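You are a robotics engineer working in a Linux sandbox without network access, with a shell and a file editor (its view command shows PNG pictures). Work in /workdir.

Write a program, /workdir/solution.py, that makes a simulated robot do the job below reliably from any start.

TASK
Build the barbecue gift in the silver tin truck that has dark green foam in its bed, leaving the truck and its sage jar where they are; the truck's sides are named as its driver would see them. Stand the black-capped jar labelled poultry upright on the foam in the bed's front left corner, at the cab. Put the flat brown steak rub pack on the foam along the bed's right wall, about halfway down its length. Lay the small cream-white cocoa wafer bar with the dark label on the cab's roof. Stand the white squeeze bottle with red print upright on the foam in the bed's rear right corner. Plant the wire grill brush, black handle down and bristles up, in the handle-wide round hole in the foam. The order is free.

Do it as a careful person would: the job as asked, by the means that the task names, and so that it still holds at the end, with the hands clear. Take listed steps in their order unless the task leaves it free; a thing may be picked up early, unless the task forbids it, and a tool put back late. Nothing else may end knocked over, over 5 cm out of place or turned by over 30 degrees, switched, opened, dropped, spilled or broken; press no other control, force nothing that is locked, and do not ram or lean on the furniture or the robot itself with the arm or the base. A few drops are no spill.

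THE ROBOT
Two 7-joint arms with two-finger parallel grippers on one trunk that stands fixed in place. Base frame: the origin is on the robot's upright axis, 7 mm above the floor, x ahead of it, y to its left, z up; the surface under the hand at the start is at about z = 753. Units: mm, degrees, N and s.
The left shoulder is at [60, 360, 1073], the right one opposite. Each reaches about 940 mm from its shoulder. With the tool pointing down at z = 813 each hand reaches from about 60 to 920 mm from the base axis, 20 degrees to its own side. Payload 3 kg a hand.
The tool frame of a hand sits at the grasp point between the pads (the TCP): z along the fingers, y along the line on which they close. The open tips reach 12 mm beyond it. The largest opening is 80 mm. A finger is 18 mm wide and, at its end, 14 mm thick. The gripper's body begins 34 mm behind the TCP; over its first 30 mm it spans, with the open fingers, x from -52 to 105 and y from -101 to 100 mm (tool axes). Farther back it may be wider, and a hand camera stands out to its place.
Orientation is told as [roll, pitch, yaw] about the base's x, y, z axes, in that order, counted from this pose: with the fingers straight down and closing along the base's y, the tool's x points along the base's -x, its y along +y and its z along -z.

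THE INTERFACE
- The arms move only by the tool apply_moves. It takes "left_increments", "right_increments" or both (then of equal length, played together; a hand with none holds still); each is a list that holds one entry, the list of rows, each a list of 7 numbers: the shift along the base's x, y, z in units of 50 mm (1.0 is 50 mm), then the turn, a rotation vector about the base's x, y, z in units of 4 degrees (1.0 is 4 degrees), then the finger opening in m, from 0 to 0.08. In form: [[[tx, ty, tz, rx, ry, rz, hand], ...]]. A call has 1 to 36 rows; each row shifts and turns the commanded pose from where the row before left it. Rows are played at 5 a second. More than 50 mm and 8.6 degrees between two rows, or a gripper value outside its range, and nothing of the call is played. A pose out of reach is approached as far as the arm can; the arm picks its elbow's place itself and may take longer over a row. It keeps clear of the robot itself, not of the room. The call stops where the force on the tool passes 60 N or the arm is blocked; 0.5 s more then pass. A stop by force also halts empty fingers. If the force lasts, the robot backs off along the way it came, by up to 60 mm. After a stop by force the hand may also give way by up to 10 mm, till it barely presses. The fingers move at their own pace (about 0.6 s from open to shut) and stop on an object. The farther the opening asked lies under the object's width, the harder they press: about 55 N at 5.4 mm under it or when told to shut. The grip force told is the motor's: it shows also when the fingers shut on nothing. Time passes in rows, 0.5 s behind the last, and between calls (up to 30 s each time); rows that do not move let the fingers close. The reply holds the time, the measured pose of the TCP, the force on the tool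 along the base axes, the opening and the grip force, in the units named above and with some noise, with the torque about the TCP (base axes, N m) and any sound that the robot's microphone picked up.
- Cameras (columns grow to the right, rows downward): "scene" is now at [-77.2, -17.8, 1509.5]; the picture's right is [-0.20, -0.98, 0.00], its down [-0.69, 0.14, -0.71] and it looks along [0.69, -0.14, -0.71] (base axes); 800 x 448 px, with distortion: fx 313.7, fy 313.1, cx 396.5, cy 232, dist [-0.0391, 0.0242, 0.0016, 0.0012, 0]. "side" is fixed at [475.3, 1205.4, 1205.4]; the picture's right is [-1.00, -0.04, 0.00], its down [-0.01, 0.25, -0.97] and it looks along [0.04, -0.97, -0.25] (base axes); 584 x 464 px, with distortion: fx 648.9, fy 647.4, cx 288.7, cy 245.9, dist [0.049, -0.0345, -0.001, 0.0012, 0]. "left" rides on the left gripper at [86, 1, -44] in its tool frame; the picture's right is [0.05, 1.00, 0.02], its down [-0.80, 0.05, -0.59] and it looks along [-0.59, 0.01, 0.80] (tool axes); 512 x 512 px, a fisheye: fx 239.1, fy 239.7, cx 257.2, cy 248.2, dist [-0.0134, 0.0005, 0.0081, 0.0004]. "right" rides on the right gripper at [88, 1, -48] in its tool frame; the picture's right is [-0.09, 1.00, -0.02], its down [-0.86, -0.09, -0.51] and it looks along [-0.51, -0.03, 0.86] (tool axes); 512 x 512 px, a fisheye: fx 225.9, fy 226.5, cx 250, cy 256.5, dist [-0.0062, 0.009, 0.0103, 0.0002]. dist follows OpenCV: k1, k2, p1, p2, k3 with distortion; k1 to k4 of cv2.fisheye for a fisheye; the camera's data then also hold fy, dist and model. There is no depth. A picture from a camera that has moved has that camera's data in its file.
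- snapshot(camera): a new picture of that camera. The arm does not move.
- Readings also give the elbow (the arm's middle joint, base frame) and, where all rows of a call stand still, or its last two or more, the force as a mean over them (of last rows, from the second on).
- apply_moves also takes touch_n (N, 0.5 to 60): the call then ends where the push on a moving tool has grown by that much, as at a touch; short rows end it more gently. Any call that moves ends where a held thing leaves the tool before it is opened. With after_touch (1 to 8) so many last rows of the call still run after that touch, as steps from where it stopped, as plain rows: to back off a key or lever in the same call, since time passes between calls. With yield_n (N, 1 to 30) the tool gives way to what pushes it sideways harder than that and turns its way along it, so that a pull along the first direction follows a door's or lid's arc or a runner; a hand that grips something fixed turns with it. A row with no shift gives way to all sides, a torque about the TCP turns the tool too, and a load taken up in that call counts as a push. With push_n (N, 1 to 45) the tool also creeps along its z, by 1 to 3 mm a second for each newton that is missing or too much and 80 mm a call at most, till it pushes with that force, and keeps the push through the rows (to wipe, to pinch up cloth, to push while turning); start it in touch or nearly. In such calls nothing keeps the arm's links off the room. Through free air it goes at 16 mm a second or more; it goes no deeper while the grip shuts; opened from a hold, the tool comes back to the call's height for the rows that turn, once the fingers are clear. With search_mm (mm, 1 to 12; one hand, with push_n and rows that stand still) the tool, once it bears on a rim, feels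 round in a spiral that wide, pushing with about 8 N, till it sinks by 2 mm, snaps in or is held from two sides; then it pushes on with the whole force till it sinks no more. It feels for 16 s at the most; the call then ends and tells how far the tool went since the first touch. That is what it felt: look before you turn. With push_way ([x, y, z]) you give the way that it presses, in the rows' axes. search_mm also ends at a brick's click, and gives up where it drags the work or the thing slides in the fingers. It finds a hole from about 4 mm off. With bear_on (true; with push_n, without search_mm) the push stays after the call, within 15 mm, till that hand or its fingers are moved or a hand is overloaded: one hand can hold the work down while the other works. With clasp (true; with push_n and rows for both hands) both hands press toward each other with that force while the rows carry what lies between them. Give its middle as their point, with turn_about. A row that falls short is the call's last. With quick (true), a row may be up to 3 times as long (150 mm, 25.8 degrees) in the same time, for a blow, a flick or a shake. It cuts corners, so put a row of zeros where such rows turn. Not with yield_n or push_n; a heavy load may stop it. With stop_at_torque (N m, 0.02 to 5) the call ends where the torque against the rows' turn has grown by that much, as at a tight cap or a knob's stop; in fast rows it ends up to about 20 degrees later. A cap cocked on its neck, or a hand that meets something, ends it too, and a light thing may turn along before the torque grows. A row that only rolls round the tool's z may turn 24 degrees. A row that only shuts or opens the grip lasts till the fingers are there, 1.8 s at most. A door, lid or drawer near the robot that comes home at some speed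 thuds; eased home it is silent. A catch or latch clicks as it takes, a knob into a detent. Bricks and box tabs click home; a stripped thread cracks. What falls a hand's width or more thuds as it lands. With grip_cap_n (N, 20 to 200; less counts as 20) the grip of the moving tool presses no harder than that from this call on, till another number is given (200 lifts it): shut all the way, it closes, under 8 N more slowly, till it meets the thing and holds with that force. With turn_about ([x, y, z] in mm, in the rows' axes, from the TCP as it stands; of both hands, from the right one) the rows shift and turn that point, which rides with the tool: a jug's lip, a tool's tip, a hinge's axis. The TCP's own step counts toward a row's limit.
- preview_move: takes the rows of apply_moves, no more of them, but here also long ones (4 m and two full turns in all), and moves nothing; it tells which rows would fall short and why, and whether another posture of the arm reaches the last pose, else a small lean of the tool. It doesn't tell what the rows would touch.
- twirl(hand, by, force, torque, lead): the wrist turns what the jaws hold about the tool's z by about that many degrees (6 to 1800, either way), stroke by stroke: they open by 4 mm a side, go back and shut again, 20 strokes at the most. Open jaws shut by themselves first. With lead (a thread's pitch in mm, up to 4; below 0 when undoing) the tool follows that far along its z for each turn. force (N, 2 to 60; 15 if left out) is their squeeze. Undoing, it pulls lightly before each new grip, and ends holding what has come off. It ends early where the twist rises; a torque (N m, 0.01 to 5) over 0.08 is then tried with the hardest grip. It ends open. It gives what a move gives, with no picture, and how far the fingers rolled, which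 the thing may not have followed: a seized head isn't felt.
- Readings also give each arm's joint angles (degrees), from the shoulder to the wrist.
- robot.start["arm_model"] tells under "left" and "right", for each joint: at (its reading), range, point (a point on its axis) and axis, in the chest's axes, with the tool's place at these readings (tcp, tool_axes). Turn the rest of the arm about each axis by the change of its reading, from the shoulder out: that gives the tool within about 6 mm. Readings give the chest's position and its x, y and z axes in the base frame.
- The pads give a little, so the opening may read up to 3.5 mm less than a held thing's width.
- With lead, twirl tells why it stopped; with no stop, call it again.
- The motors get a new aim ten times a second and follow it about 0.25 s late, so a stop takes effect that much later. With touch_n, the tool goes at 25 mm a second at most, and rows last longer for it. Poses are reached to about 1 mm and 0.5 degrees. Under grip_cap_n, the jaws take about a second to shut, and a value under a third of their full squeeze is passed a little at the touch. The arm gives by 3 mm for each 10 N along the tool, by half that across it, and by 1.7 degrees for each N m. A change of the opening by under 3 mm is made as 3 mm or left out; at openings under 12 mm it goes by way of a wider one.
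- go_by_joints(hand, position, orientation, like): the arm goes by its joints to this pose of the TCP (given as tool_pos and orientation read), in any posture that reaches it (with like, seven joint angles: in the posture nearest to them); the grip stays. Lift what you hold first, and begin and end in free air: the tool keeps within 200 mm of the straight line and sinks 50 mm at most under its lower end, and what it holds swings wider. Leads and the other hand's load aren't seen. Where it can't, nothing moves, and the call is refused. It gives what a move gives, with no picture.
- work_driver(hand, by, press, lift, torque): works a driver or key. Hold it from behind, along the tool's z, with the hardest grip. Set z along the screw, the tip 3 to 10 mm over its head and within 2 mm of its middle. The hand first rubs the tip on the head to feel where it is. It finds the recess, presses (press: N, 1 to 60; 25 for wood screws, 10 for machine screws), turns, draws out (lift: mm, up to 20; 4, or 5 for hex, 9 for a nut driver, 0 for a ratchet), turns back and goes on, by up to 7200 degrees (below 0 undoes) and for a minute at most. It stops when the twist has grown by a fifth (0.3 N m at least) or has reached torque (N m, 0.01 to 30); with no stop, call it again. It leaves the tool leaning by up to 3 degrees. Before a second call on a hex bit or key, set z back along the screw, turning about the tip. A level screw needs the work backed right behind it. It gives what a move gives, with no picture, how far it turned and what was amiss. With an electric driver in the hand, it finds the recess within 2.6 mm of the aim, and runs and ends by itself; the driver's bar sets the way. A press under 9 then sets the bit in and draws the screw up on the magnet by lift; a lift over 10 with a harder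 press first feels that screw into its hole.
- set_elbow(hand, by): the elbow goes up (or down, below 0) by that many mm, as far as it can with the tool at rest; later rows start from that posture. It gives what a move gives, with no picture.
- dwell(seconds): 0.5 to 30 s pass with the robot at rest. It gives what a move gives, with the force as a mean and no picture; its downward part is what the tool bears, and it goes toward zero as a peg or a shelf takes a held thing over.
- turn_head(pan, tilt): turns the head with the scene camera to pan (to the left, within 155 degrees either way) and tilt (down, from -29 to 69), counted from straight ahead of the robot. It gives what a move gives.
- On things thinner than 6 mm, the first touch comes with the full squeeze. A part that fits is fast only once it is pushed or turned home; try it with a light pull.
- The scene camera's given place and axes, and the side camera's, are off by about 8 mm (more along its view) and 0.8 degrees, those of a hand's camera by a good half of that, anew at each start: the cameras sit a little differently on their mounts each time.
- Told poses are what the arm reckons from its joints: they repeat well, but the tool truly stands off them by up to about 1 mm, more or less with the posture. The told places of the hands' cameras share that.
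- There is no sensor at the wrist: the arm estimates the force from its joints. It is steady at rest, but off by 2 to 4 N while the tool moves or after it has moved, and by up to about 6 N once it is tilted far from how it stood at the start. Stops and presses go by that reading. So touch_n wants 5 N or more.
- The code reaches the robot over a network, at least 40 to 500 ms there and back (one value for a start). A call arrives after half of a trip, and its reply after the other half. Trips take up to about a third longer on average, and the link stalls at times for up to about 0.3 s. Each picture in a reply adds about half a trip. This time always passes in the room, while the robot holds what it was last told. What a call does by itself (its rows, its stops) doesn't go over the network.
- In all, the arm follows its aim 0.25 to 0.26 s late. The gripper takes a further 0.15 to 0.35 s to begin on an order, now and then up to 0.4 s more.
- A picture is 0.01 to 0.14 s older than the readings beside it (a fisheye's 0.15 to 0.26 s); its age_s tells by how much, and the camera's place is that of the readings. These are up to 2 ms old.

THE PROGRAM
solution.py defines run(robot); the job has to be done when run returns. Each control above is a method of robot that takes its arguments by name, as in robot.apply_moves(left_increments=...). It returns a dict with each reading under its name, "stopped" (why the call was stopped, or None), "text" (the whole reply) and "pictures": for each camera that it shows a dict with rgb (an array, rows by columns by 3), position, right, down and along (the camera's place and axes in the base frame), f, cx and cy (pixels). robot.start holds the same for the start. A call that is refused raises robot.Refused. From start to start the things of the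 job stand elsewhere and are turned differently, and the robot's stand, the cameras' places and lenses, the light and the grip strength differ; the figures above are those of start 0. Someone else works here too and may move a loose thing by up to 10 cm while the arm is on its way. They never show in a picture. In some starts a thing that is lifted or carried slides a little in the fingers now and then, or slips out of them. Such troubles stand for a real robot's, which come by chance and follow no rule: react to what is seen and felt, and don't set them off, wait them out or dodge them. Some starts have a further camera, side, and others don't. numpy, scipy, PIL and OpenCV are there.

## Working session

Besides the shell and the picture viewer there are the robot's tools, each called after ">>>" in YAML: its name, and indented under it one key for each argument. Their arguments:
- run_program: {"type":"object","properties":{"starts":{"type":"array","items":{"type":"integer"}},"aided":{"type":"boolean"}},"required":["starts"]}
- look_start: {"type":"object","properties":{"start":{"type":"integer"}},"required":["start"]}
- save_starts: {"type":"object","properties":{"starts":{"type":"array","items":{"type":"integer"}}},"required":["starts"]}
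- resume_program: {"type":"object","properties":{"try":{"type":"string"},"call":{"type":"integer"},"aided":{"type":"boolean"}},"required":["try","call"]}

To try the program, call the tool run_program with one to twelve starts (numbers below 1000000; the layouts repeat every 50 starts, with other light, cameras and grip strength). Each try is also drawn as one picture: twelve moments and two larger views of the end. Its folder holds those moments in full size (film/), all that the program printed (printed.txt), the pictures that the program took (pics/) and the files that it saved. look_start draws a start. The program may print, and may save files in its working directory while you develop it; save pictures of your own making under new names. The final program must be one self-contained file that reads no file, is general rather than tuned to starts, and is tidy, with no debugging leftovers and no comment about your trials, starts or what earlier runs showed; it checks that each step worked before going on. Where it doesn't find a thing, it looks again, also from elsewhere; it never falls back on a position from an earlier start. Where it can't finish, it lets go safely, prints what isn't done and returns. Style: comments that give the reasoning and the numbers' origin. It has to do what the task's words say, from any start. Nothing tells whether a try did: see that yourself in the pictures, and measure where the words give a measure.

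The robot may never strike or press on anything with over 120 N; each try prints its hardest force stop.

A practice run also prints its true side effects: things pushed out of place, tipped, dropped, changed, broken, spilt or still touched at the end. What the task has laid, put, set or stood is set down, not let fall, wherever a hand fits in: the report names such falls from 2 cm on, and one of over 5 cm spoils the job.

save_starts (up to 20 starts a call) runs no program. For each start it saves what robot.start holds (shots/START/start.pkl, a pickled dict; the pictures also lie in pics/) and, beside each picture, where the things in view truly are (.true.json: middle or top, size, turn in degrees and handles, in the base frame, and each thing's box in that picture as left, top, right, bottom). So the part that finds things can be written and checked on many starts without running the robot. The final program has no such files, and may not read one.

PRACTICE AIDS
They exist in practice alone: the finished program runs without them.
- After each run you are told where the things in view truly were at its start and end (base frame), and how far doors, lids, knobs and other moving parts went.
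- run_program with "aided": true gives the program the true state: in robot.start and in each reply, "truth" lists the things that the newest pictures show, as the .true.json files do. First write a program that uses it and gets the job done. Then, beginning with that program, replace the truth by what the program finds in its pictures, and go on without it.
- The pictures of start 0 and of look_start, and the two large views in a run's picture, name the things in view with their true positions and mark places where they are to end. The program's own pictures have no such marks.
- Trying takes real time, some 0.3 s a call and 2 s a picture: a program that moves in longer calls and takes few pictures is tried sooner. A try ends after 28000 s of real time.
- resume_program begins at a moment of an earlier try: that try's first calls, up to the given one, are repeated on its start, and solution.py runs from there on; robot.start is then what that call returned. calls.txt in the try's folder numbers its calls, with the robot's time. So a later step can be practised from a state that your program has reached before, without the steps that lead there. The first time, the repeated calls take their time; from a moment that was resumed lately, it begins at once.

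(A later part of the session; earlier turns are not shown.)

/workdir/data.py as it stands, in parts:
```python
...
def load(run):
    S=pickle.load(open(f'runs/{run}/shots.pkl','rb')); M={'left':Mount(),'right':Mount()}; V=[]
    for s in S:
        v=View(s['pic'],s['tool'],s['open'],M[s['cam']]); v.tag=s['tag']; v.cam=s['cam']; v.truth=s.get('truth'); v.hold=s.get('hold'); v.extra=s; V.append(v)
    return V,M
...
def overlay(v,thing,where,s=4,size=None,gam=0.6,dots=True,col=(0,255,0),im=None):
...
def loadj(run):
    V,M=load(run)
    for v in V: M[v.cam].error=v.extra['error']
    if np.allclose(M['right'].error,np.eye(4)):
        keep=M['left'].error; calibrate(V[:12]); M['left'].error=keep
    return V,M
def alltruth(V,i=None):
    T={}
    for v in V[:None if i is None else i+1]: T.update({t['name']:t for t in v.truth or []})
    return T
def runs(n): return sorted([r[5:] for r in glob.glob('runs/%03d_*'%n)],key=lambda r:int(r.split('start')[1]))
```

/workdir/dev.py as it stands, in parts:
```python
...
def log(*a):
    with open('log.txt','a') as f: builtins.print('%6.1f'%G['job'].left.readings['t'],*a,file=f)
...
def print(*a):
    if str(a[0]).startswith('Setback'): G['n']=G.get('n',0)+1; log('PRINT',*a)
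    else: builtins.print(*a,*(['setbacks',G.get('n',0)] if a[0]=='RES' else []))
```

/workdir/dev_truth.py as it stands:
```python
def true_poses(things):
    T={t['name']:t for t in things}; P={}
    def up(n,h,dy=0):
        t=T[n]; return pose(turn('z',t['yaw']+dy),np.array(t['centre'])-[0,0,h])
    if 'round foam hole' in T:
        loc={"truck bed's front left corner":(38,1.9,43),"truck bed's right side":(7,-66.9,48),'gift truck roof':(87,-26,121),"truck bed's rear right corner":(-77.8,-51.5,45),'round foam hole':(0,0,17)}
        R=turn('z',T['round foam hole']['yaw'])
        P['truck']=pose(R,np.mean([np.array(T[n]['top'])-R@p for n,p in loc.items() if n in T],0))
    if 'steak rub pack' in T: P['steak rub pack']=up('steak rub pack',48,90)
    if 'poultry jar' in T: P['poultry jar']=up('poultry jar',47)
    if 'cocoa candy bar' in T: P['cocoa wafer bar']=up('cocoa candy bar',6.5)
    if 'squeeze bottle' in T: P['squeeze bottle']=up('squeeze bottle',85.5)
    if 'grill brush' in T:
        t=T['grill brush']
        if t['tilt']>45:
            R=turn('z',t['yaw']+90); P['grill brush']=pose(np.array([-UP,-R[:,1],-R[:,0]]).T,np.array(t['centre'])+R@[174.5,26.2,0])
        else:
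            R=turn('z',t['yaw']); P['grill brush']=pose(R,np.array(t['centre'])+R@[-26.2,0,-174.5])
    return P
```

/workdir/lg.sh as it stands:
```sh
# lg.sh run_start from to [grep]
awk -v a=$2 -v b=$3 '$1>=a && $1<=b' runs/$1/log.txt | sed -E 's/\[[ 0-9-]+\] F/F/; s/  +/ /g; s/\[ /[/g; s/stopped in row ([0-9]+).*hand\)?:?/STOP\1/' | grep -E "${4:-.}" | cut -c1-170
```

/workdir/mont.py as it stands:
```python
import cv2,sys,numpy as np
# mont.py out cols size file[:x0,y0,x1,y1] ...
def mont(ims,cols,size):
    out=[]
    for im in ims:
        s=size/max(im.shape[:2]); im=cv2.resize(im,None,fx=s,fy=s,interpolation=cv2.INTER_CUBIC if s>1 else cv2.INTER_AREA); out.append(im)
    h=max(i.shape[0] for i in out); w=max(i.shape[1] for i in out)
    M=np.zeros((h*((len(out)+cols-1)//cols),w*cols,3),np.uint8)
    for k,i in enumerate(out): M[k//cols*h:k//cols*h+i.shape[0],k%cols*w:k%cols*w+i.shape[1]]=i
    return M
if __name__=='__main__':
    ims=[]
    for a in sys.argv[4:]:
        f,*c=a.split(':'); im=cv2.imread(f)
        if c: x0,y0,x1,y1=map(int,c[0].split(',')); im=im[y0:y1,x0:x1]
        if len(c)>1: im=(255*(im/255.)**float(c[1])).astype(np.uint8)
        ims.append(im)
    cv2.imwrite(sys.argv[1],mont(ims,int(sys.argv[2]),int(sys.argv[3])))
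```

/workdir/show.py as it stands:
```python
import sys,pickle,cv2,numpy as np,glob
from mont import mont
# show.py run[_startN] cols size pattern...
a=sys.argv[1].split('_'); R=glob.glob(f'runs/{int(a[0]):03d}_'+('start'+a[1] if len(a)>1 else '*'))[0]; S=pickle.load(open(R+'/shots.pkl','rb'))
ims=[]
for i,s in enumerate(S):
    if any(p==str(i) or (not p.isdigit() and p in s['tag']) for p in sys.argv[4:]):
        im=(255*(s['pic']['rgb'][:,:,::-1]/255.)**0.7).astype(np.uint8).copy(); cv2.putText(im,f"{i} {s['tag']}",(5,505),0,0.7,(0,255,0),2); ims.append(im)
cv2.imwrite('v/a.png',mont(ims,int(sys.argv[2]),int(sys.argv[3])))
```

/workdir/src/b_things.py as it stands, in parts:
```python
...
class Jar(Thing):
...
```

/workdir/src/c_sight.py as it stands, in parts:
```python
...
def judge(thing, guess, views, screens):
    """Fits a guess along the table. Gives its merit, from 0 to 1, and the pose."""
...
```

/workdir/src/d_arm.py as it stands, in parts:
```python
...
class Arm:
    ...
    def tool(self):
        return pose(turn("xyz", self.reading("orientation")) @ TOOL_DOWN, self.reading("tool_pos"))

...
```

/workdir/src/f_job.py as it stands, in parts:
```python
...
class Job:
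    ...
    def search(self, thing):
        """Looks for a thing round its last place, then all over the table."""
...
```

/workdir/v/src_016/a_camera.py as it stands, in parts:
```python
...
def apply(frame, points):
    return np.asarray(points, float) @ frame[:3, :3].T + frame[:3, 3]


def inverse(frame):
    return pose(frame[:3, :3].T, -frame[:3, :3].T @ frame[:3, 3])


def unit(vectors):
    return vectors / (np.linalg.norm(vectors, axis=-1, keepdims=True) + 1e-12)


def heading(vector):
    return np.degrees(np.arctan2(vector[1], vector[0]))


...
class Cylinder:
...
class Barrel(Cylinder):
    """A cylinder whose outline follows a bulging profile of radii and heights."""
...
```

>>> run_program:
  starts: [10,11,12,13,14,15]
  aided: true

```text
start 10: the program ran to its end; ended at 577 s after 321 calls; force stops 0; side effects: none; picture: runs/018_start10/film.png
truly, at the start (base frame, mm): poultry jar middle [577.0, 257.0, 807.0], turned 52.0 degrees; truck bed's front left corner top [767.0, 179.0, 803.0], turned 68.0 degrees; steak rub pack middle [627.0, -96.0, 808.0], turned 13.0 degrees; truck bed's right side top [819.0, 125.0, 808.0], turned 68.0 degrees; cocoa candy bar middle [498.0, 147.0, 766.0], turned 82.0 degrees; gift truck roof top [811.0, 214.0, 881.0], turned 68.0 degrees; squeeze bottle middle [612.0, 20.0, 845.0], turned -96.0 degrees; truck bed's rear right corner top [772.0, 52.0, 805.0], turned 68.0 degrees; grill brush middle [371.0, 21.0, 773.0], turned -98.0 degrees; round foam hole top [754.0, 143.0, 777.0], turned 68.0 degrees; jar cap middle [577.0, 257.0, 848.0], turned 52.0 degrees; nozzle tip cap middle [612.0, 20.0, 969.0], turned -96.0 degrees; cap tether middle [622.0, 3.0, 945.0]; nozzle cap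 middle [612.0, 20.0, 945.0], turned -96.0 degrees; nougat multipack middle [693.0, 372.0, 768.0], turned -1.0 degrees; foil heart bag middle [734.0, 436.0, 772.0], turned -1.0 degrees
truly, at the end (base frame, mm): poultry jar middle [768.0, 183.0, 853.0], turned 28.0 degrees; truck bed's front left corner top [768.0, 182.0, 803.0], turned 68.0 degrees; steak rub pack middle [814.0, 108.0, 856.0], turned 68.0 degrees; truck bed's right side top [820.0, 127.0, 808.0], turned 68.0 degrees; cocoa candy bar middle [815.0, 217.0, 887.0], turned 157.0 degrees; gift truck roof top [812.0, 216.0, 881.0], turned 68.0 degrees; squeeze bottle middle [775.0, 54.0, 890.0], turned -88.0 degrees; truck bed's rear right corner top [773.0, 54.0, 805.0], turned 68.0 degrees; grill brush middle [779.0, 164.0, 951.0], turned 36.0 degrees; round foam hole top [755.0, 146.0, 777.0], turned 68.0 degrees; stick-on gift bow middle [505.0, 522.0, 770.0], turned -61.0 degrees; glue gun switch middle [657.0, -605.0, 858.0], slid to 0.0 (shut 0.0, open 9.0); hot glue stick middle [673.0, -597.0, 847.0], turned 54.0 degrees; hot glue gun middle [649.0, -609.0, 813.0], turned 28.0 degrees; glue gun trigger middle [650.0, -609.0, 796.0], turned to -0.0 degrees (shut 0.0, open 26.0); box lid middle [623.0, 710.0, 850.0], turned -123.0 degrees
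truly, parts that move: glue gun switch slides from 0 (shut) to 9 (open) mm: 0 at the start, 0 to 0 on the way, 0 at the end; glue gun trigger turns from 0 (shut) to 26 (open) degrees: -0 at the start, -0 to -0 on the way, -0 at the end; gift truck front left wheel turns from 0 (shut) to 360 (open) degrees: -0 at the start, -0 to 5.7 on the way, 5.7 at the end; gift truck rear left wheel turns from 0 (shut) to 360 (open) degrees: -0 at the start, -0 to 5.6 on the way, 5.6 at the end; gift truck rear right wheel turns from 0 (shut) to 360 (open) degrees: 0.6 at the start, 0.6 to 5.6 on the way, 5.6 at the end; thermometer needle turns from 0 (shut) to 240 (open) degrees: 12 at the start, 12 to 12 on the way, 12 at the end
RES bar [1, -1, 0]/0 pack [-1, 1, 0]/0 jar [2, 0, 3]/6 bottle [0, -1, 0]/2 brush [4, -1, 0]/1 setbacks 2

start 11: the program ran to its end; ended at 751 s after 419 calls; force stops 0; side effects: sauce bottle tipped; grill brush was dropped, not set down; picture: runs/018_start11/film.png
truly, at the start (base frame, mm): poultry jar middle [588.0, 435.0, 813.0], turned -9.0 degrees; truck bed's front left corner top [839.0, 235.0, 809.0], turned 72.0 degrees; steak rub pack middle [514.0, -381.0, 814.0], turned 76.0 degrees; truck bed's right side top [895.0, 184.0, 814.0], turned 72.0 degrees; cocoa candy bar middle [372.0, 190.0, 772.0], turned 14.0 degrees; gift truck roof top [881.0, 273.0, 887.0], turned 72.0 degrees; squeeze bottle middle [702.0, -95.0, 851.0], turned 96.0 degrees; truck bed's rear right corner top [854.0, 108.0, 811.0], turned 72.0 degrees; grill brush middle [454.0, 76.0, 778.0], turned -72.0 degrees; round foam hole top [829.0, 198.0, 783.0], turned 72.0 degrees; cap tether middle [688.0, -80.0, 950.0]; nozzle tip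 cap middle [702.0, -95.0, 975.0], turned 96.0 degrees; nozzle cap middle [702.0, -95.0, 951.0], turned 96.0 degrees; jar cap middle [588.0, 435.0, 854.0], turned -9.0 degrees; paper shred tuft middle [650.0, -214.0, 776.0]; jar cap middle [761.0, -209.0, 854.0], turned -124.0 degrees
truly, at the end (base frame, mm): poultry jar middle [840.0, 239.0, 856.0], turned -72.0 degrees; truck bed's front left corner top [840.0, 238.0, 809.0], turned 72.0 degrees; steak rub pack middle [893.0, 169.0, 862.0], turned 72.0 degrees; truck bed's right side top [896.0, 187.0, 814.0], turned 72.0 degrees; cocoa candy bar middle [884.0, 276.0, 893.0], turned 162.0 degrees; gift truck roof top [882.0, 275.0, 887.0], turned 72.0 degrees; squeeze bottle middle [1006.0, 55.0, 791.0], turned 56.0 degrees; truck bed's rear right corner top [855.0, 111.0, 811.0], turned 72.0 degrees; grill brush middle [712.0, 78.0, 779.0], turned -121.0 degrees; round foam hole top [830.0, 201.0, 783.0], turned 72.0 degrees; stick-on gift bow middle [627.0, 616.0, 776.0], turned -49.0 degrees; box lid middle [572.0, 756.0, 859.0], turned -86.0 degrees; nougat multipack middle [752.0, 422.0, 774.0], turned 3.0 degrees; gift box middle [572.0, 756.0, 813.0], turned -86.0 degrees; foil heart bag middle [789.0, 488.0, 778.0], turned 3.0 degrees; white chenille stem middle [761.0, 556.0, 768.0], turned -66.0 degrees
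truly, parts that move: glue gun switch slides from 0 (shut) to 9 (open) mm: 0 at the start, 0 to 0 on the way, 0 at the end; gift truck front left wheel turns from 0 (shut) to 360 (open) degrees: -0 at the start, -0.1 to 5.6 on the way, 5.6 at the end; gift truck rear left wheel turns from 0 (shut) to 360 (open) degrees: -0 at the start, -0.2 to 5.6 on the way, 5.6 at the end; gift truck rear right wheel turns from 0 (shut) to 360 (open) degrees: 0.5 at the start, -0.1 to 0.5 on the way, -0.1 at the end
Not done: the grill brush is not in the truck.
RES bar [0, 0, 0]/0 pack [1, 0, 0]/0 jar [2, 1, 0]/0 bottle [-7, -161, -106]/91 brush [-167, -102, -4]/91 setbacks 7

start 12: the program ran to its end; ended at 457 s after 274 calls; force stops 0; side effects: none; picture: runs/018_start12/film.png
truly, at the start (base frame, mm): poultry jar middle [534.0, 381.0, 805.0], turned -60.0 degrees; truck bed's front left corner top [781.0, 189.0, 801.0], turned 69.0 degrees; steak rub pack middle [479.0, -124.0, 806.0], turned 38.0 degrees; truck bed's right side top [834.0, 136.0, 806.0], turned 69.0 degrees; cocoa candy bar middle [301.0, 427.0, 765.0], turned -48.0 degrees; gift truck roof top [824.0, 225.0, 879.0], turned 69.0 degrees; squeeze bottle middle [616.0, -45.0, 844.0], turned 13.0 degrees; truck bed's rear right corner top [790.0, 62.0, 803.0], turned 69.0 degrees; grill brush middle [389.0, 33.0, 771.0], turned -92.0 degrees; round foam hole top [769.0, 153.0, 775.0], turned 69.0 degrees; nozzle tip cap middle [616.0, -45.0, 968.0], turned 13.0 degrees; nozzle cap middle [616.0, -45.0, 944.0], turned 13.0 degrees; cap tether middle [629.0, -30.0, 943.0]; jar cap middle [534.0, 381.0, 847.0], turned -60.0 degrees; jar cap middle [738.0, 76.0, 895.0],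 turned -113.0 degrees; sage jar middle [738.0, 76.0, 853.0], turned -113.0 degrees
truly, at the end (base frame, mm): poultry jar middle [781.0, 187.0, 851.0], turned -66.0 degrees; truck bed's front left corner top [781.0, 186.0, 801.0], turned 69.0 degrees; steak rub pack middle [832.0, 114.0, 854.0], turned 69.0 degrees; truck bed's right side top [834.0, 133.0, 806.0], turned 69.0 degrees; cocoa candy bar middle [827.0, 222.0, 886.0], turned -21.0 degrees; gift truck roof top [824.0, 223.0, 879.0], turned 69.0 degrees; squeeze bottle middle [793.0, 56.0, 889.0], turned 22.0 degrees; truck bed's rear right corner top [789.0, 59.0, 803.0], turned 69.0 degrees; grill brush middle [790.0, 167.0, 950.0], turned 39.0 degrees; round foam hole top [769.0, 150.0, 775.0], turned 69.0 degrees; stick-on gift bow middle [564.0, 516.0, 769.0], turned -130.0 degrees; box lid middle [612.0, 699.0, 853.0], turned -89.0 degrees; glue gun switch middle [693.0, -598.0, 857.0], slid to 0.0 (shut 0.0, open 9.0); hot glue stick middle [708.0, -590.0, 845.0], turned 56.0 degrees; hot glue gun middle [685.0, -602.0, 812.0], turned 29.0 degrees; glue gun board middle [649.0, -624.0, 760.0], turned -89.0 degrees
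truly, parts that move: glue gun switch slides from 0 (shut) to 9 (open) mm: 0 at the start, 0 to 0 on the way, 0 at the end; gift truck front left wheel turns from 0 (shut) to 360 (open) degrees: -0 at the start, -5.7 to 0.3 on the way, -5.7 at the end; gift truck rear left wheel turns from 0 (shut) to 360 (open) degrees: 0.3 at the start, -5.7 to 0.3 on the way, -5.7 at the end; gift truck rear right wheel turns from 0 (shut) to 360 (open) degrees: 0.3 at the start, -5.6 to 0.3 on the way, -5.6 at the end
RES bar [0, -1, 0]/0 pack [1, -2, 0]/0 jar [1, 0, 3]/6 bottle [-2, -5, 0]/2 brush [0, -1, 0]/0 setbacks 0

start 13: the program ran to its end; ended at 520 s after 290 calls; force stops 0; side effects: none; picture: runs/018_start13/film.png
truly, at the start (base frame, mm): poultry jar middle [610.0, 241.0, 815.0], turned -144.0 degrees; truck bed's front left corner top [808.0, 245.0, 811.0], turned 75.0 degrees; steak rub pack middle [421.0, -152.0, 816.0], turned -140.0 degrees; truck bed's right side top [866.0, 197.0, 816.0], turned 75.0 degrees; cocoa candy bar middle [518.0, 384.0, 775.0], turned -94.0 degrees; gift truck roof top [848.0, 285.0, 889.0], turned 75.0 degrees; squeeze bottle middle [735.0, -83.0, 854.0], turned -25.0 degrees; truck bed's rear right corner top [829.0, 119.0, 813.0], turned 75.0 degrees; grill brush middle [434.0, 72.0, 781.0], turned -82.0 degrees; round foam hole top [800.0, 208.0, 785.0], turned 75.0 degrees; nozzle tip cap middle [735.0, -83.0, 977.0], turned -25.0 degrees; nozzle cap middle [735.0, -83.0, 954.0], turned -25.0 degrees; cap tether middle [755.0, -79.0, 953.0]; paper shred tuft middle [643.0, -214.0, 778.0]; jar cap middle [757.0, -219.0, 857.0], turned -76.0 degrees; jar cap middle [610.0, 241.0, 857.0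], turned -144.0 degrees
truly, at the end (base frame, mm): poultry jar middle [808.0, 243.0, 858.0], turned -98.0 degrees; truck bed's front left corner top [808.0, 242.0, 811.0], turned 75.0 degrees; steak rub pack middle [865.0, 175.0, 864.0], turned -104.0 degrees; truck bed's right side top [867.0, 195.0, 816.0], turned 75.0 degrees; cocoa candy bar middle [851.0, 284.0, 896.0], turned 165.0 degrees; gift truck roof top [848.0, 283.0, 889.0], turned 75.0 degrees; squeeze bottle middle [833.0, 115.0, 899.0], turned -10.0 degrees; truck bed's rear right corner top [830.0, 116.0, 813.0], turned 75.0 degrees; grill brush middle [821.0, 226.0, 959.0], turned 46.0 degrees; round foam hole top [800.0, 205.0, 785.0], turned 75.0 degrees; stick-on gift bow middle [524.0, 512.0, 779.0], turned -135.0 degrees; box lid middle [503.0, 749.0, 859.0], turned -85.0 degrees; foil heart bag middle [714.0, 504.0, 780.0], turned -12.0 degrees; nougat multipack middle [711.0, 427.0, 777.0], turned 6.0 degrees; gift box middle [503.0, 749.0, 813.0], turned -85.0 degrees; white chenille stem middle [762.0, 558.0, 771.0], turned -108.0 degrees
truly, parts that move: gift truck front left wheel turns from 0 (shut) to 360 (open) degrees: 0 at the start, -5.6 to 0 on the way, -5.6 at the end; gift truck rear left wheel turns from 0 (shut) to 360 (open) degrees: 0 at the start, -5.6 to 0 on the way, -5.6 at the end; glue gun switch slides from 0 (shut) to 9 (open) mm: 0 at the start, 0 to 0 on the way, 0 at the end; glue gun trigger turns from 0 (shut) to 26 (open) degrees: -0 at the start, -0 to -0 on the way, -0 at the end; gift truck rear right wheel turns from 0 (shut) to 360 (open) degrees: -5.6 at the start, -5.6 to -5.6 on the way, -5.6 at the end
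RES bar [1, -1, 0]/0 pack [0, 0, 0]/0 jar [1, 1, 0]/0 bottle [-1, -3, 0]/2 brush [3, -2, 0]/1 setbacks 1

start 14: the program ran to its end; ended at 558 s after 306 calls; force stops 0; side effects: none; picture: runs/018_start14/film.png
truly, at the start (base frame, mm): poultry jar middle [519.0, 181.0, 812.0], turned 47.0 degrees; truck bed's front left corner top [797.0, 99.0, 808.0], turned 66.0 degrees; steak rub pack middle [491.0, -260.0, 813.0], turned -78.0 degrees; truck bed's right side top [847.0, 42.0, 813.0], turned 66.0 degrees; cocoa candy bar middle [320.0, 326.0, 772.0], turned 38.0 degrees; gift truck roof top [843.0, 132.0, 886.0], turned 66.0 degrees; squeeze bottle middle [567.0, -139.0, 851.0], turned 112.0 degrees; truck bed's rear right corner top [799.0, -29.0, 810.0], turned 66.0 degrees; grill brush middle [392.0, -49.0, 778.0], turned -94.0 degrees; round foam hole top [783.0, 63.0, 782.0], turned 66.0 degrees; nozzle tip cap middle [567.0, -139.0, 975.0], turned 112.0 degrees; cap tether middle [550.0, -128.0, 950.0]; nozzle cap middle [567.0, -139.0, 951.0], turned 112.0 degrees; jar cap middle [519.0, 181.0, 854.0], turned 47.0 degrees; jar cap middle [669.0, -341.0, 854.0], turned -153.0 degrees; paper shred tuft middle [563.0, -329.0, 775.0]
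truly, at the end (base frame, mm): poultry jar middle [796.0, 97.0, 855.0], turned 9.0 degrees; truck bed's front left corner top [796.0, 96.0, 808.0], turned 66.0 degrees; steak rub pack middle [843.0, 20.0, 861.0], turned -114.0 degrees; truck bed's right side top [847.0, 40.0, 813.0], turned 66.0 degrees; cocoa candy bar middle [844.0, 131.0, 893.0], turned 156.0 degrees; gift truck roof top [841.0, 130.0, 886.0], turned 66.0 degrees; squeeze bottle middle [799.0, -34.0, 896.0], turned 148.0 degrees; truck bed's rear right corner top [798.0, -31.0, 810.0], turned 66.0 degrees; grill brush middle [807.0, 79.0, 956.0], turned 36.0 degrees; box lid middle [581.0, 638.0, 860.0], turned -86.0 degrees; glue gun switch middle [664.0, -682.0, 864.0], slid to 0.0 (shut 0.0, open 9.0); stick-on gift bow middle [527.0, 482.0, 776.0], turned -97.0 degrees; hot glue stick middle [680.0, -675.0, 852.0], turned 52.0 degrees; hot glue gun middle [656.0, -686.0, 818.0], turned 26.0 degrees; gift box middle [581.0, 638.0, 813.0], turned -86.0 degrees; glue gun trigger middle [657.0, -686.0, 802.0], turned to -0.0 degrees (shut 0.0, open 26.0)
truly, parts that move: glue gun switch slides from 0 (shut) to 9 (open) mm: 0 at the start, 0 to 0 on the way, 0 at the end; glue gun trigger turns from 0 (shut) to 26 (open) degrees: -0 at the start, -0 to -0 on the way, -0 at the end; gift truck front left wheel turns from 0 (shut) to 360 (open) degrees: -0 at the start, -5.6 to -0 on the way, -5.6 at the end; gift truck rear left wheel turns from 0 (shut) to 360 (open) degrees: -0 at the start, -5.7 to -0 on the way, -5.7 at the end; gift truck front right wheel turns from 0 (shut) to 360 (open) degrees: -0 at the start, -0.6 to -0 on the way, -0.6 at the end; gift truck rear right wheel turns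 from 0 (shut) to 360 (open) degrees: -0.6 at the start, -0.6 to -0.1 on the way, -0.1 at the end
RES bar [1, 0, 0]/0 pack [-1, -2, 0]/0 jar [1, 0, 0]/0 bottle [-2, -3, 0]/2 brush [4, -2, 0]/1 setbacks 0

start 15: the program ran to its end; ended at 491 s after 267 calls; force stops 0; side effects: none; picture: runs/018_start15/film.png
truly, at the start (base frame, mm): poultry jar middle [544.0, 223.0, 810.0], turned -9.0 degrees; truck bed's front left corner top [811.0, 73.0, 806.0], turned 73.0 degrees; steak rub pack middle [632.0, -112.0, 811.0], turned -178.0 degrees; truck bed's right side top [868.0, 24.0, 811.0], turned 73.0 degrees; cocoa candy bar middle [312.0, 48.0, 770.0], turned 25.0 degrees; gift truck roof top [852.0, 112.0, 884.0], turned 73.0 degrees; squeeze bottle middle [636.0, -293.0, 849.0], turned -123.0 degrees; truck bed's rear right corner top [829.0, -53.0, 808.0], turned 73.0 degrees; grill brush middle [430.0, -117.0, 776.0], turned -66.0 degrees; round foam hole top [802.0, 36.0, 780.0], turned 73.0 degrees; nozzle tip cap middle [636.0, -293.0, 973.0], turned -123.0 degrees; cap tether middle [637.0, -313.0, 948.0]; nozzle cap middle [636.0, -293.0, 949.0], turned -123.0 degrees; jar cap middle [544.0, 223.0, 852.0], turned -9.0 degrees; jar cap middle [741.0, -380.0, 852.0], turned -99.0 degrees; paper shred tuft middle [632.0, -380.0, 774.0]
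truly, at the end (base frame, mm): poultry jar middle [810.0, 72.0, 853.0], turned -56.0 degrees; truck bed's front left corner top [810.0, 71.0, 806.0], turned 74.0 degrees; steak rub pack middle [865.0, 3.0, 859.0], turned -107.0 degrees; truck bed's right side top [867.0, 22.0, 811.0], turned 74.0 degrees; cocoa candy bar middle [854.0, 111.0, 891.0], turned -17.0 degrees; gift truck roof top [851.0, 110.0, 884.0], turned 73.0 degrees; squeeze bottle middle [830.0, -58.0, 894.0], turned -109.0 degrees; grill brush middle [823.0, 54.0, 954.0], turned 43.0 degrees; round foam hole top [801.0, 34.0, 780.0], turned 74.0 degrees; box lid middle [602.0, 585.0, 854.0], turned -72.0 degrees; stick-on gift bow middle [528.0, 440.0, 774.0], turned -106.0 degrees; gift box middle [602.0, 585.0, 809.0], turned -72.0 degrees; wooden heart middle [570.0, -605.0, 766.0], turned -72.0 degrees; glue gun switch middle [777.0, -718.0, 862.0], slid to 0.0 (shut 0.0, open 9.0); wooden heart middle [666.0, -609.0, 766.0], turned -75.0 degrees; hot glue stick middle [791.0, -709.0, 850.0], turned 60.0 degrees
truly, parts that move: glue gun switch slides from 0 (shut) to 9 (open) mm: 0 at the start, 0 to 0 on the way, 0 at the end; gift truck front left wheel turns from 0 (shut) to 360 (open) degrees: -0 at the start, -5.6 to 0.1 on the way, -5.6 at the end; gift truck rear left wheel turns from 0 (shut) to 360 (open) degrees: -0 at the start, -5.6 to 0.1 on the way, -5.6 at the end; gift truck rear right wheel turns from 0 (shut) to 360 (open) degrees: 0.1 at the start, -5.6 to 0.1 on the way, -5.6 at the end
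RES bar [1, -2, 0]/0 pack [0, 0, 0]/0 jar [2, 0, 0]/0 bottle [-2, -2, 0]/2 brush [3, -2, 0]/1 setbacks 0
```

```bash
cd /workdir && grep -E "PRINT|PLAN|HOLD|INSPECT|TRUE" runs/018_start11/log.txt | cut -c1-120 | tail -32
```

```text
 130.5   PLAN left cocoa wafer bar to [883. 274. 886.] 5.4: 0.0 2.6 tilt 15 az -90 0.6s
 198.7  INSPECT err [-0.3  0.7 -1.3] yaw -0.0 [1]
 198.7   PLAN left steak rub pack to [892. 166. 813.] 5.2: 1.0 1.7 tilt 40 az -90 1.8s
 271.4  INSPECT err [-0.4  0.7 -1.3] yaw 0.1 [1, 1]
 271.4   PLAN left poultry jar to [839. 235. 808.] 1.7: 0.0 0.7 tilt 20 az 0 1.8s
 306.3    TRUE MOVE steak rub pack [1. 2. 0.] tilt 0
 306.3    TRUE MOVE cocoa candy bar [1. 3. 0.] tilt 0
 306.3    TRUE MOVE tin gift truck [1. 2. 0.] tilt 0
 332.8  INSPECT err [-0.5  0.5 -1.3] yaw -0.0 [1, 1, 1]
 332.8   PLAN left squeeze bottle to [855. 112. 810.] 0.4: 0.0 0.1 tilt 78 az -30 0.8s
 374.5    TRUE MOVE squeeze bottle [ 3. -3. -1.] tilt 2
 397.8  INSPECT err [-0.4  0.6 -1.3] yaw -0.2 [1, 1, 1, 1]
 397.8   PLAN left grill brush to [830. 202. 782.] 1.2: 0.0 0.2 tilt 80 az -120 0.5s
 427.8  HOLD grill brush e 0.58 foot [-42.1   2.    4.9] rot [ 0.6 17.5 -0.1] tilt 17.3 true 20
 427.8 PRINT Setback: no clear way for the arm
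 433.6    TRUE MOVE grill brush [  0.   0. -58.] tilt 20
 435.3    TRUE MOVE squeeze bottle [121. -38. -75.] tilt 113
 435.3    TRUE MOVE grill brush [ -19. -106. -154.] tilt 91
 438.3    TRUE MOVE squeeze bottle [ 27. -16. -30.] tilt 91
 462.3   PLAN left grill brush to [830. 202. 782.] 3.7: 1.3 0.4 tilt 85 az -120 4.0s
 487.7 PRINT Setback: the fingers missed it
 512.8   PLAN left grill brush to [830. 202. 782.] 3.8: 1.4 0.4 tilt 85 az -120 4.1s
 538.3 PRINT Setback: the fingers missed it
 564.2   PLAN left grill brush to [830. 202. 782.] 4.0: 1.6 0.4 tilt 85 az -120 4.0s
 589.7 PRINT Setback: the fingers missed it
 615.6   PLAN left grill brush to [830. 202. 782.] 4.1: 1.7 0.4 tilt 85 az -120 4.0s
 641.1 PRINT Setback: the fingers missed it
 667.0   PLAN left grill brush to [830. 202. 782.] 4.0: 1.6 0.4 tilt 85 az -120 4.5s
 693.1 PRINT Setback: the fingers missed it
 718.3   PLAN left grill brush to [830. 202. 782.] 4.0: 1.6 0.4 tilt 85 az -120 4.0s
 744.3 PRINT Setback: the fingers missed it
```

```bash
cd /workdir && awk '$1>=408 && $1<=440' runs/018_start11/log.txt | sed -E 's/  +/ /g; s/\[ /[/g; s/ F \[[^]]*\]//' | cut -c1-150; sh lg.sh 018_start11 470 488 'follow|feel|look'; python3 - <<'E'
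import pickle
S=pickle.load(open('/workdir/runs/018_start11/shots.pkl','rb')); print([(i,s['tag']) for i,s in enumerate(S)][32:42])
E
```

```text
 409.8 . l swing [459.3 106.1 839.5] [25 13 6 145 -30 18 77] o 61.8 0.0 
 410.9 look 34 pick_up grill brush
 410.9 follow grill brush None err [1.6 1.4 -0.3] yaw 0.2
 412.8 . l slide [461.6 106. 839.8] [25 13 6 145 -29 18 76] o 61.8 0.0 
 416.0 . l feel [472. 110.1 781.3] [29 24 -1 141 -38 11 83] o 61.8 0.0 
 417.9 . l fingers [471.9 110.3 781.3] [30 23 -1 141 -38 12 83] o 24.8 52.8 
 419.5 . l slide [472. 110.5 826. ] [26 16 4 143 -31 17 77] o 24.8 52.9 inhand [28.1 -27. -2.1] tilt 91
 421.3 . l swing [528. 128.5 866.2] [21 15 5 133 7 33 68] o 25.0 52.7 inhand [30.3 -25.3 16.2] tilt 95
 422.9 . l swing [584.7 146.6 914.8] [14 16 3 124 39 45 62] o 25.0 52.8 inhand [30.2 -25.7 16.1] tilt 73
 424.6 . l swing [642. 165.1 954.4] [4 17 6 122 77 47 52] o 25.0 53.0 inhand [30.4 -25.4 16.2] tilt 47
 426.7 . l swing [698.4 183.9 963.9] [1 22 7 122 127 53 27] o 25.0 52.2 inhand [30.3 -25. 16. ] tilt 20
 427.8 look 35 look_past_load grill brush
 427.8 FIT truck 1 0.85 [1.2 0.3]
 427.8 HOLD grill brush e 0.58 foot [-42.1 2. 4.9] rot [0.6 17.5 -0.1] tilt 17.3 true 20
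 427.8 NOWAY left [469. 109. 826.] 0 [68.]
 427.8 SETBACK no clear way for the arm
 427.8 PRINT Setback: no clear way for the arm
 433.6 TRUE MOVE grill brush [0. 0. -58.] tilt 20
 433.6 . l feel [698.1 183.4 906.1] [1 29 6 121 129 56 22] o 24.8 53.3 stopped in row 13 (left hand): 
 435.3 TRUE MOVE squeeze bottle [121. -38. -75.] tilt 113
 435.3 TRUE MOVE grill brush [-19. -106. -154.] tilt 91
 435.3 . l fingers [698.1 183.4 906.1] [1 29 6 121 129 56 22] o 61.8 0.2 
 438.3 TRUE MOVE squeeze bottle [27. -16. -30.] tilt 91
 438.3 . l feel [658.2 228.9 917.4] [-3 22 5 130 125 61 22] o 61.8 0.0 
 438.3 DELIVER grill brush
 475.5 look 39 pick_up grill brush
 475.5 follow grill brush None err [-163.9 100.2 -1.3] yaw -0.5
 478.6 look 40 pick_up grill brush
 478.6 follow grill brush None err [-163.8 100.1 -1.3] yaw -0.3
 483.7 . l feel [700.4 113. 789.8] F [0.2 2.1 -1.6] o 61.8 0.0 STOP12 
 484.8 . l feel [700.3 112.9 789.8] F [2. 0.4 0.5] o 61.8 0.1 STOP2 
[(32, 'look_into_truck squeeze bottle'), (33, 'pick_up grill brush'), (34, 'pick_up grill brush'), (35, 'look_past_load grill brush'), (36, 'search_near grill brush'), (37, 'search_near grill brush'), (38, 'search_near grill brush'), (39, 'pick_up grill brush'), (40, 'pick_up grill brush'), (41, 'search_near grill brush')]
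```

```bash
cd /workdir && grep -E "^ *(483.7|484.8) " runs/018_start11/log.txt | cut -c1-130; grep -E "^ *411.4 " runs/017_start6/log.txt | cut -c1-130; grep -E " 48[34]\.[0-9]" runs/018_start11/calls.txt | cut -c1-300; python3 show.py 18_11 3 400 35 39 40
```

```text
 483.7    . l feel [700.4 113.  789.8] [  17   48    9   89  -29   50 -168] F [ 0.2  2.1 -1.6] o 61.8 0.0 stopped in row 12 (left 
 484.8    . l feel [700.3 112.9 789.8] [  17   48    9   89  -29   50 -168] F [2.  0.4 0.5] o 61.8 0.1 stopped in row 2 (left hand
 411.4    . l feel [538.1   5.7 781.9] [ 30  34   7 126   4   5  87] F [-0.8  2.4  2. ] o 61.5 0.0 stopped in row 12 (left hand): 
266 483.7 s apply_moves
267 484.8 s apply_moves
```

View /workdir/v/a.png

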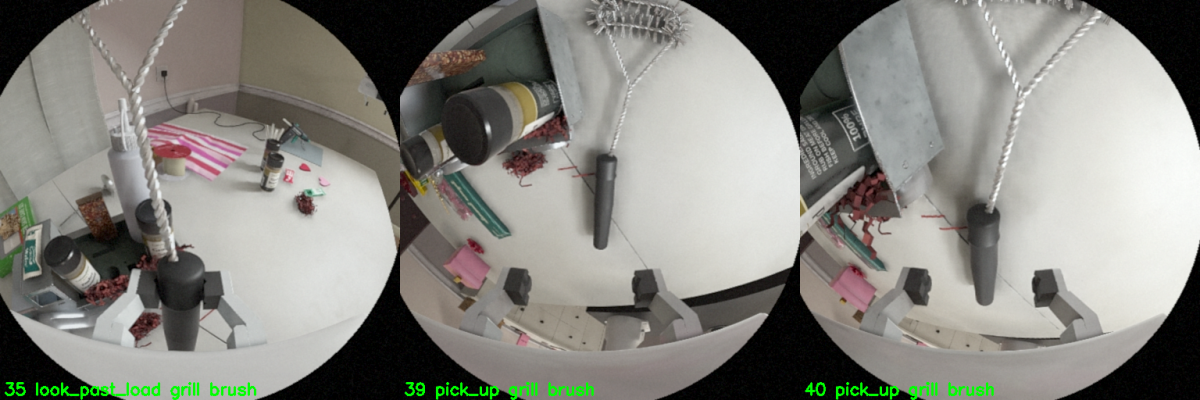

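```bash
cd /workdir && cat > t47.py <<'E'
from data import *
import re
for r in runs(14)+runs(17)+runs(18):
    L=open(f'runs/{r}/log.txt').read().split('\n'); S=pickle.load(open(f'runs/{r}/shots.pkl','rb'))
    for i,l in enumerate(L):
        m=re.search(r'look (\d+) look_past_load '+sys.argv[1],l)
        if not m: continue
        k=int(m.group(1)); T={}
        for s in S[:k+1]: T.update({t['name']:t for t in s['truth'] or []})
        P=true_poses(list(T.values())); tr=S[k]['poses'][0][1]; off=(S[k]['tool']@S[k]['hold'])[:3,3]-S[k]['tool'][:3,3]; o=[]; T2={}
        for s in S[k:k+3]: T2.update({t['name']:t for t in s['truth'] or []})
        R=tr[:3,:3].T
        for x in L[i+1:i+25]:
            m=re.search(r'\. l (\w+) \[(.*?)\] \[.*F \[(.*?)\]',x)
            if m and m.group(1) in('feel','fingers'): o.append(apply(inverse(tr),np.array(m.group(2).split(),float)+off).round(1))
            if m and m.group(1)=='fingers': break
        print(r,*o[1:],'tilt',T2.get(sys.argv[1],{}).get('tilt'),'az',round(heading(R@S[k]['tool'][:3,2])),'truckerr',(R@(tr-P['truck'])[:3,3]).round(1),'holderr',(R@(apply(S[k]['tool']@S[k]['hold'],[0,0,47])-T[sys.argv[1]]['centre'])).round(1),T[sys.argv[1]]['tilt'])
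E
python3 t47.py 'poultry jar'
```

```text
014_start0 [37.9  1.4 42.8] [37.9  1.4 42.8] tilt 0 az -30 truckerr [ 1.4  1.4 -1.3] holderr [ 1.5  0.  -1. ] 0
014_start1 [38.1  1.5 42.5] [38.2  1.5 42.4] tilt 0 az -180 truckerr [-0.1  0.6 -0.2] holderr [-0.4 -0.7  0.1] 0
014_start2 [37.9  1.7 42.8] [38.   1.7 42.7] tilt 0 az 0 truckerr [-0.5  0.5  0.6] holderr [ 0.9 -0.4  0.2] 0
014_start5 [37.9  2.  42.8] [38.   2.  42.9] tilt 0 az -14 truckerr [-0.7  0.5 -0.9] holderr [ 1.7  0.4 -0.6] 0
014_start18 [37.9  1.8 42.4] [37.9  1.8 42.4] tilt 0 az -15 truckerr [-0.4  2.1 -1.6] holderr [-1.1  0.6 -1.8] 0
014_start54 [39.8  1.3 42.9] [38.5  2.  42.7] tilt 0 az -180 truckerr [-0.2  0.3 -0.3] holderr [ 3.8 -0.6 -0. ] 0
017_start3 [38.7  1.7 43.1] [38.7  1.7 43.2] tilt 0 az -180 truckerr [-0.7 -0.1 -0.4] holderr [ 3.5  0.5 -1.3] 1
017_start6 [37.9  0.5 43.2] [37.9  0.5 43.2] tilt 2 az -15 truckerr [0.2 0.5 0.2] holderr [-1.8 -0.4 -0.2] 1
017_start7 [38.3  0.9 46.1] [38.   1.9 46. ] tilt 0 az -180 truckerr [-0.3  0.8  0.5] holderr [ 0.9 -0.4  3.2] 3
017_start9 [36.1  2.  43. ] [36.2  2.1 42.9] tilt 0 az -1 truckerr [-0.2  0.2 -0.2] holderr [-2.4 -0.7  0. ] 0
018_start10 [37.6  1.  47.7] [37.8  1.2 47.7] [37.8  1.2 47.7] tilt 6 az -180 truckerr [-0.7  2.  -0.2] holderr [ 4.2  1.1 -0.2] 1
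018_start11 [36.9  1.8 42.8] [37.5  2.  42.6] tilt 0 az 0 truckerr [ 0.5  0.6 -1.3] holderr [-4.8  0.2 -1.1] 0
018_start12 [36.8  0.9 47.4] [36.8  0.8 47.3] [36.8  0.8 47.4] tilt 6 az -179 truckerr [-0.   0.3  0.4] holderr [ 2.2  0.6 -0.2] 0
018_start13 [39.1  2.  43.2] [39.1  2.  43.2] tilt 0 az 179 truckerr [-0.7 -0.4  1.1] holderr [-0.1  0.3  1. ] 0
018_start14 [37.8  1.3 42.8] [37.8  1.3 42.8] tilt 0 az 0 truckerr [-0.   0.9  0.6] holderr [2.1 0.2 0.3] 0
018_start15 [36.9  2.  43.6] [38.   2.  43.6] tilt 2 az -30 truckerr [0.8 0.7 1.2] holderr [-1.4 -0.3  1.1] 1
```

```bash
cd /workdir && for s in 10 11 12 14; do echo == $s; awk '/PLAN left poultry/{f=1} f&&/follow|inhand|fingers/{print} /look_past_load poultry/{if(f)exit}' runs/018_start$s/log.txt | sed -E 's/\[[ 0-9-]+\] F \[[^]]*\]//; s/  +/ /g; s/\[ /[/g; s/l (swing|slide) \[[^]]*\]//' | cut -c1-70 | awk 'NR<=5{print} {l=$0} END{print l}'; done
```

```text
== 10
 335.0 . l fingers [667. 138.8 960.1] o 80.1 0.1 
 342.1 follow poultry jar None err [-1.6 3.6 -0.2] yaw -52.0
 345.1 follow poultry jar None err [-1.8 3.9 -0.2] yaw -52.0
 352.3 . l fingers [575.3 260.9 847.6] o 43.5 36.9 
 354.0 .  o 43.5 37.0 inhand [-10.2 -0.9 39.6] tilt 1
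 361.9 .  o 43.5 37.0 inhand [-10.2 -1.1 39.6] tilt 1
== 11
 275.7 . l fingers [743.7 186.9 964.8] o 80.0 0.2 
 280.3 follow poultry jar None err [1.9 -2.4 -1.3] yaw 9.0
 283.3 follow poultry jar None err [2.3 -4.1 -1.3] yaw 9.0
 289.7 . l fingers [590.1 430.9 852.7] o 43.5 53.1 
 291.4 .  o 43.5 53.0 inhand [-9.9 0.2 38.7] tilt 0
 301.0 .  o 43.5 52.8 inhand [-9.2 0.2 38.9] tilt 0
== 12
 261.4 . l fingers [683.3 145.4 958.4] o 80.0 0.0 
 267.8 follow poultry jar None err [0.9 2.8 0.4] yaw 60.0
 270.5 follow poultry jar None err [1. 2.8 0.4] yaw 60.0
 277.2 . l fingers [535.6 384.6 846.9] o 43.7 45.7 
 278.8 .  o 43.7 46.1 inhand [-10.4 0.1 39.7] tilt 0
 289.2 .  o 43.7 46.5 inhand [-10.6 0.1 40.1] tilt 1
== 14
 366.0 . l fingers [696.4 60.4 965.5] o 80.0 0.1 
 370.5 follow poultry jar None err [-0.3 2.5 0.6] yaw -47.0
 373.5 follow poultry jar None err [-0.4 2.6 0.6] yaw -47.0
 380.8 . l fingers [519.9 184.1 852.6] o 43.8 34.7 
 382.4 .  o 43.8 34.7 inhand [-15.9 -0.3 36.8] tilt 1
 391.1 .  o 43.8 35.0 inhand [-15.8 0.3 36.7] tilt 1
```

```bash
cd /workdir && cat > t48.py <<'E'
from data import *
ims=[]
for r in ('018_start10','018_start11'):
    V,M=loadj(r); i=[i for i,v in enumerate(V) if v.tag=='pick_up poultry jar'][0]
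    tw=true_poses(list(alltruth(V,i).values()))['poultry jar']; w0=V[i].extra['poses'][3][1]; print((w0-tw)[:3,3].round(1)); m,w=judge(Jar(),w0,V[i:i+2],[]); print(m,(w-tw)[:3,3].round(1))
    ims+=[overlay(V[i],Jar(),tw,s=400,gam=.5),overlay(V[i+1],Jar(),tw,s=400,gam=.5),overlay(V[i+1],Jar(),w,s=400,gam=.5)]
cv2.imwrite('v/a.png',mont(ims,3,400))
E
python3 t48.py; cat dev_truth.py
```

```text
[-5.   2.4 -0.2]
0.45415128651882336 [-1.9  3.9 -0.2]
[-1.2  0.7 -1.3]
0.42848986901743386 [-1.1  1.4 -1.3]
def true_poses(things):
    T={t['name']:t for t in things}; P={}
    def up(n,h,dy=0):
        t=T[n]; return pose(turn('z',t['yaw']+dy),np.array(t['centre'])-[0,0,h])
    if 'round foam hole' in T:
        loc={"truck bed's front left corner":(38,1.9,43),"truck bed's right side":(7,-66.9,48),'gift truck roof':(87,-26,121),"truck bed's rear right corner":(-77.8,-51.5,45),'round foam hole':(0,0,17)}
        R=turn('z',T['round foam hole']['yaw'])
        P['truck']=pose(R,np.mean([np.array(T[n]['top'])-R@p for n,p in loc.items() if n in T],0))
    if 'steak rub pack' in T: P['steak rub pack']=up('steak rub pack',48,90)
    if 'poultry jar' in T: P['poultry jar']=up('poultry jar',47)
    if 'cocoa candy bar' in T: P['cocoa wafer bar']=up('cocoa candy bar',6.5)
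    if 'squeeze bottle' in T: P['squeeze bottle']=up('squeeze bottle',85.5)
    if 'grill brush' in T:
        t=T['grill brush']
        if t['tilt']>45:
            R=turn('z',t['yaw']+90); P['grill brush']=pose(np.array([-UP,-R[:,1],-R[:,0]]).T,np.array(t['centre'])+R@[174.5,26.2,0])
        else:
            R=turn('z',t['yaw']); P['grill brush']=pose(R,np.array(t['centre'])+R@[-26.2,0,-174.5])
    return P
```

View /workdir/v/a.png

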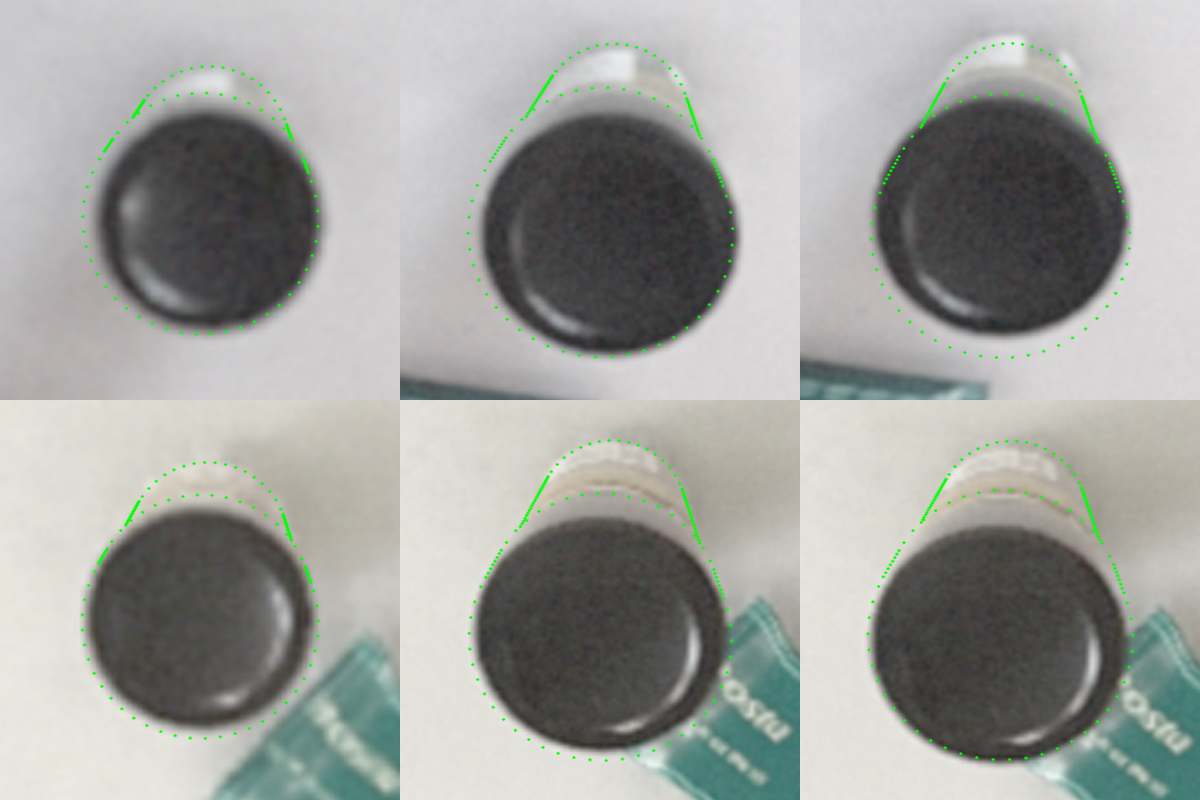

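```bash
cd /workdir && cat > t48.py <<'E'
from data import *
G=[]
for r in runs(14)+runs(17)+runs(18):
    V,M=loadj(r)
    for i,v in enumerate(V[:-1]):
        if v.tag=='pick_up poultry jar'==V[i+1].tag:
            T=alltruth(V,i)
            if T['poultry jar']['tilt']==0: G.append((V[i:i+2],true_poses(list(T.values()))['poultry jar'],V[i].extra['poses'][3][1]))
    del V
pickle.dump(G,open('v/jarv.pkl','wb'))
def tr(cap):
    j=Jar(); j.solids=[cap,Jar.solids[1]]; R=[judge(j,w0,vs,[])+(tw,) for vs,tw,w0 in G]; e=[np.linalg.norm((w-tw)[:2,3]) for m,w,tw in R]
    return '%.2f e%.1f/%.1f'%(np.mean([x[0] for x in R]),np.mean(e),np.max(e))
print(len(G),tr(Jar.solids[0]))
for r in (21,21.5,22):
    for lo in (80,83): print(r,lo,[tr(Cylinder(r,(lo,hi))) for hi in (91,93,95)])
E
timeout 550 python3 t48.py
```

```text
22 0.48 e1.5/4.3
21 80 ['0.50 e2.5/4.6', '0.56 e2.2/3.9', '0.63 e1.6/2.7']
21 83 ['0.50 e2.0/4.3', '0.56 e2.1/3.7', '0.64 e1.7/3.2']
21.5 80 ['0.57 e2.7/4.4', '0.64 e2.0/3.2', '0.71 e1.5/2.2']
21.5 83 ['0.57 e2.4/4.2', '0.66 e2.1/3.3', '0.71 e1.5/2.3']
22 80 ['0.64 e2.5/3.8', '0.67 e1.9/2.8', '0.66 e1.1/2.1']
22 83 ['0.67 e2.6/3.9', '0.68 e1.9/2.8', '0.64 e1.3/3.9']
```

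```bash
cd /workdir && cat > t49.py <<'E'
from data import *
G=pickle.load(open('v/jarv.pkl','rb'))
def tr(cap,body=Jar.solids[1]):
    j=Jar(); j.solids=[cap,body]; R=[judge(j,w0,vs,[])+(tw,vs[1]) for vs,tw,w0 in G]; e=[np.linalg.norm((w-tw)[:2,3]) for m,w,tw,v in R]; a=[(w-tw)[:3,3]@unit(v.tool[:3,2]*[1,1,0]) for m,w,tw,v in R]
    return '%.2f e%.1f/%.1f b%.1f'%(np.mean([x[0] for x in R]),np.mean(e),np.max(e),np.mean(a))
for r in (21.6,21.9):
    for lo in (81,83): print(r,lo,[tr(Barrel((r,lo),(r,hi),(r-2,hi+2))) for hi in (93,94,95,96)])
E
timeout 550 python3 t49.py
```

```text
21.6 81 ['0.68 e2.0/3.1 b-1.9', '0.70 e1.8/2.7 b-1.6', '0.70 e1.4/2.1 b-1.1', '0.69 e1.1/1.8 b-0.6']
21.6 83 ['0.69 e2.0/3.1 b-1.7', '0.71 e1.8/2.7 b-1.6', '0.71 e1.4/2.1 b-1.1', '0.69 e1.1/1.8 b-0.7']
21.9 81 ['0.68 e2.0/2.9 b-1.8', '0.69 e1.6/2.4 b-1.3', '0.68 e1.2/1.9 b-0.8', '0.62 e1.1/4.0 b-0.7']
21.9 83 ['0.69 e2.0/2.9 b-1.8', '0.69 e1.6/2.4 b-1.4', '0.68 e1.2/1.9 b-0.9', '0.63 e1.1/3.8 b-0.6']
```

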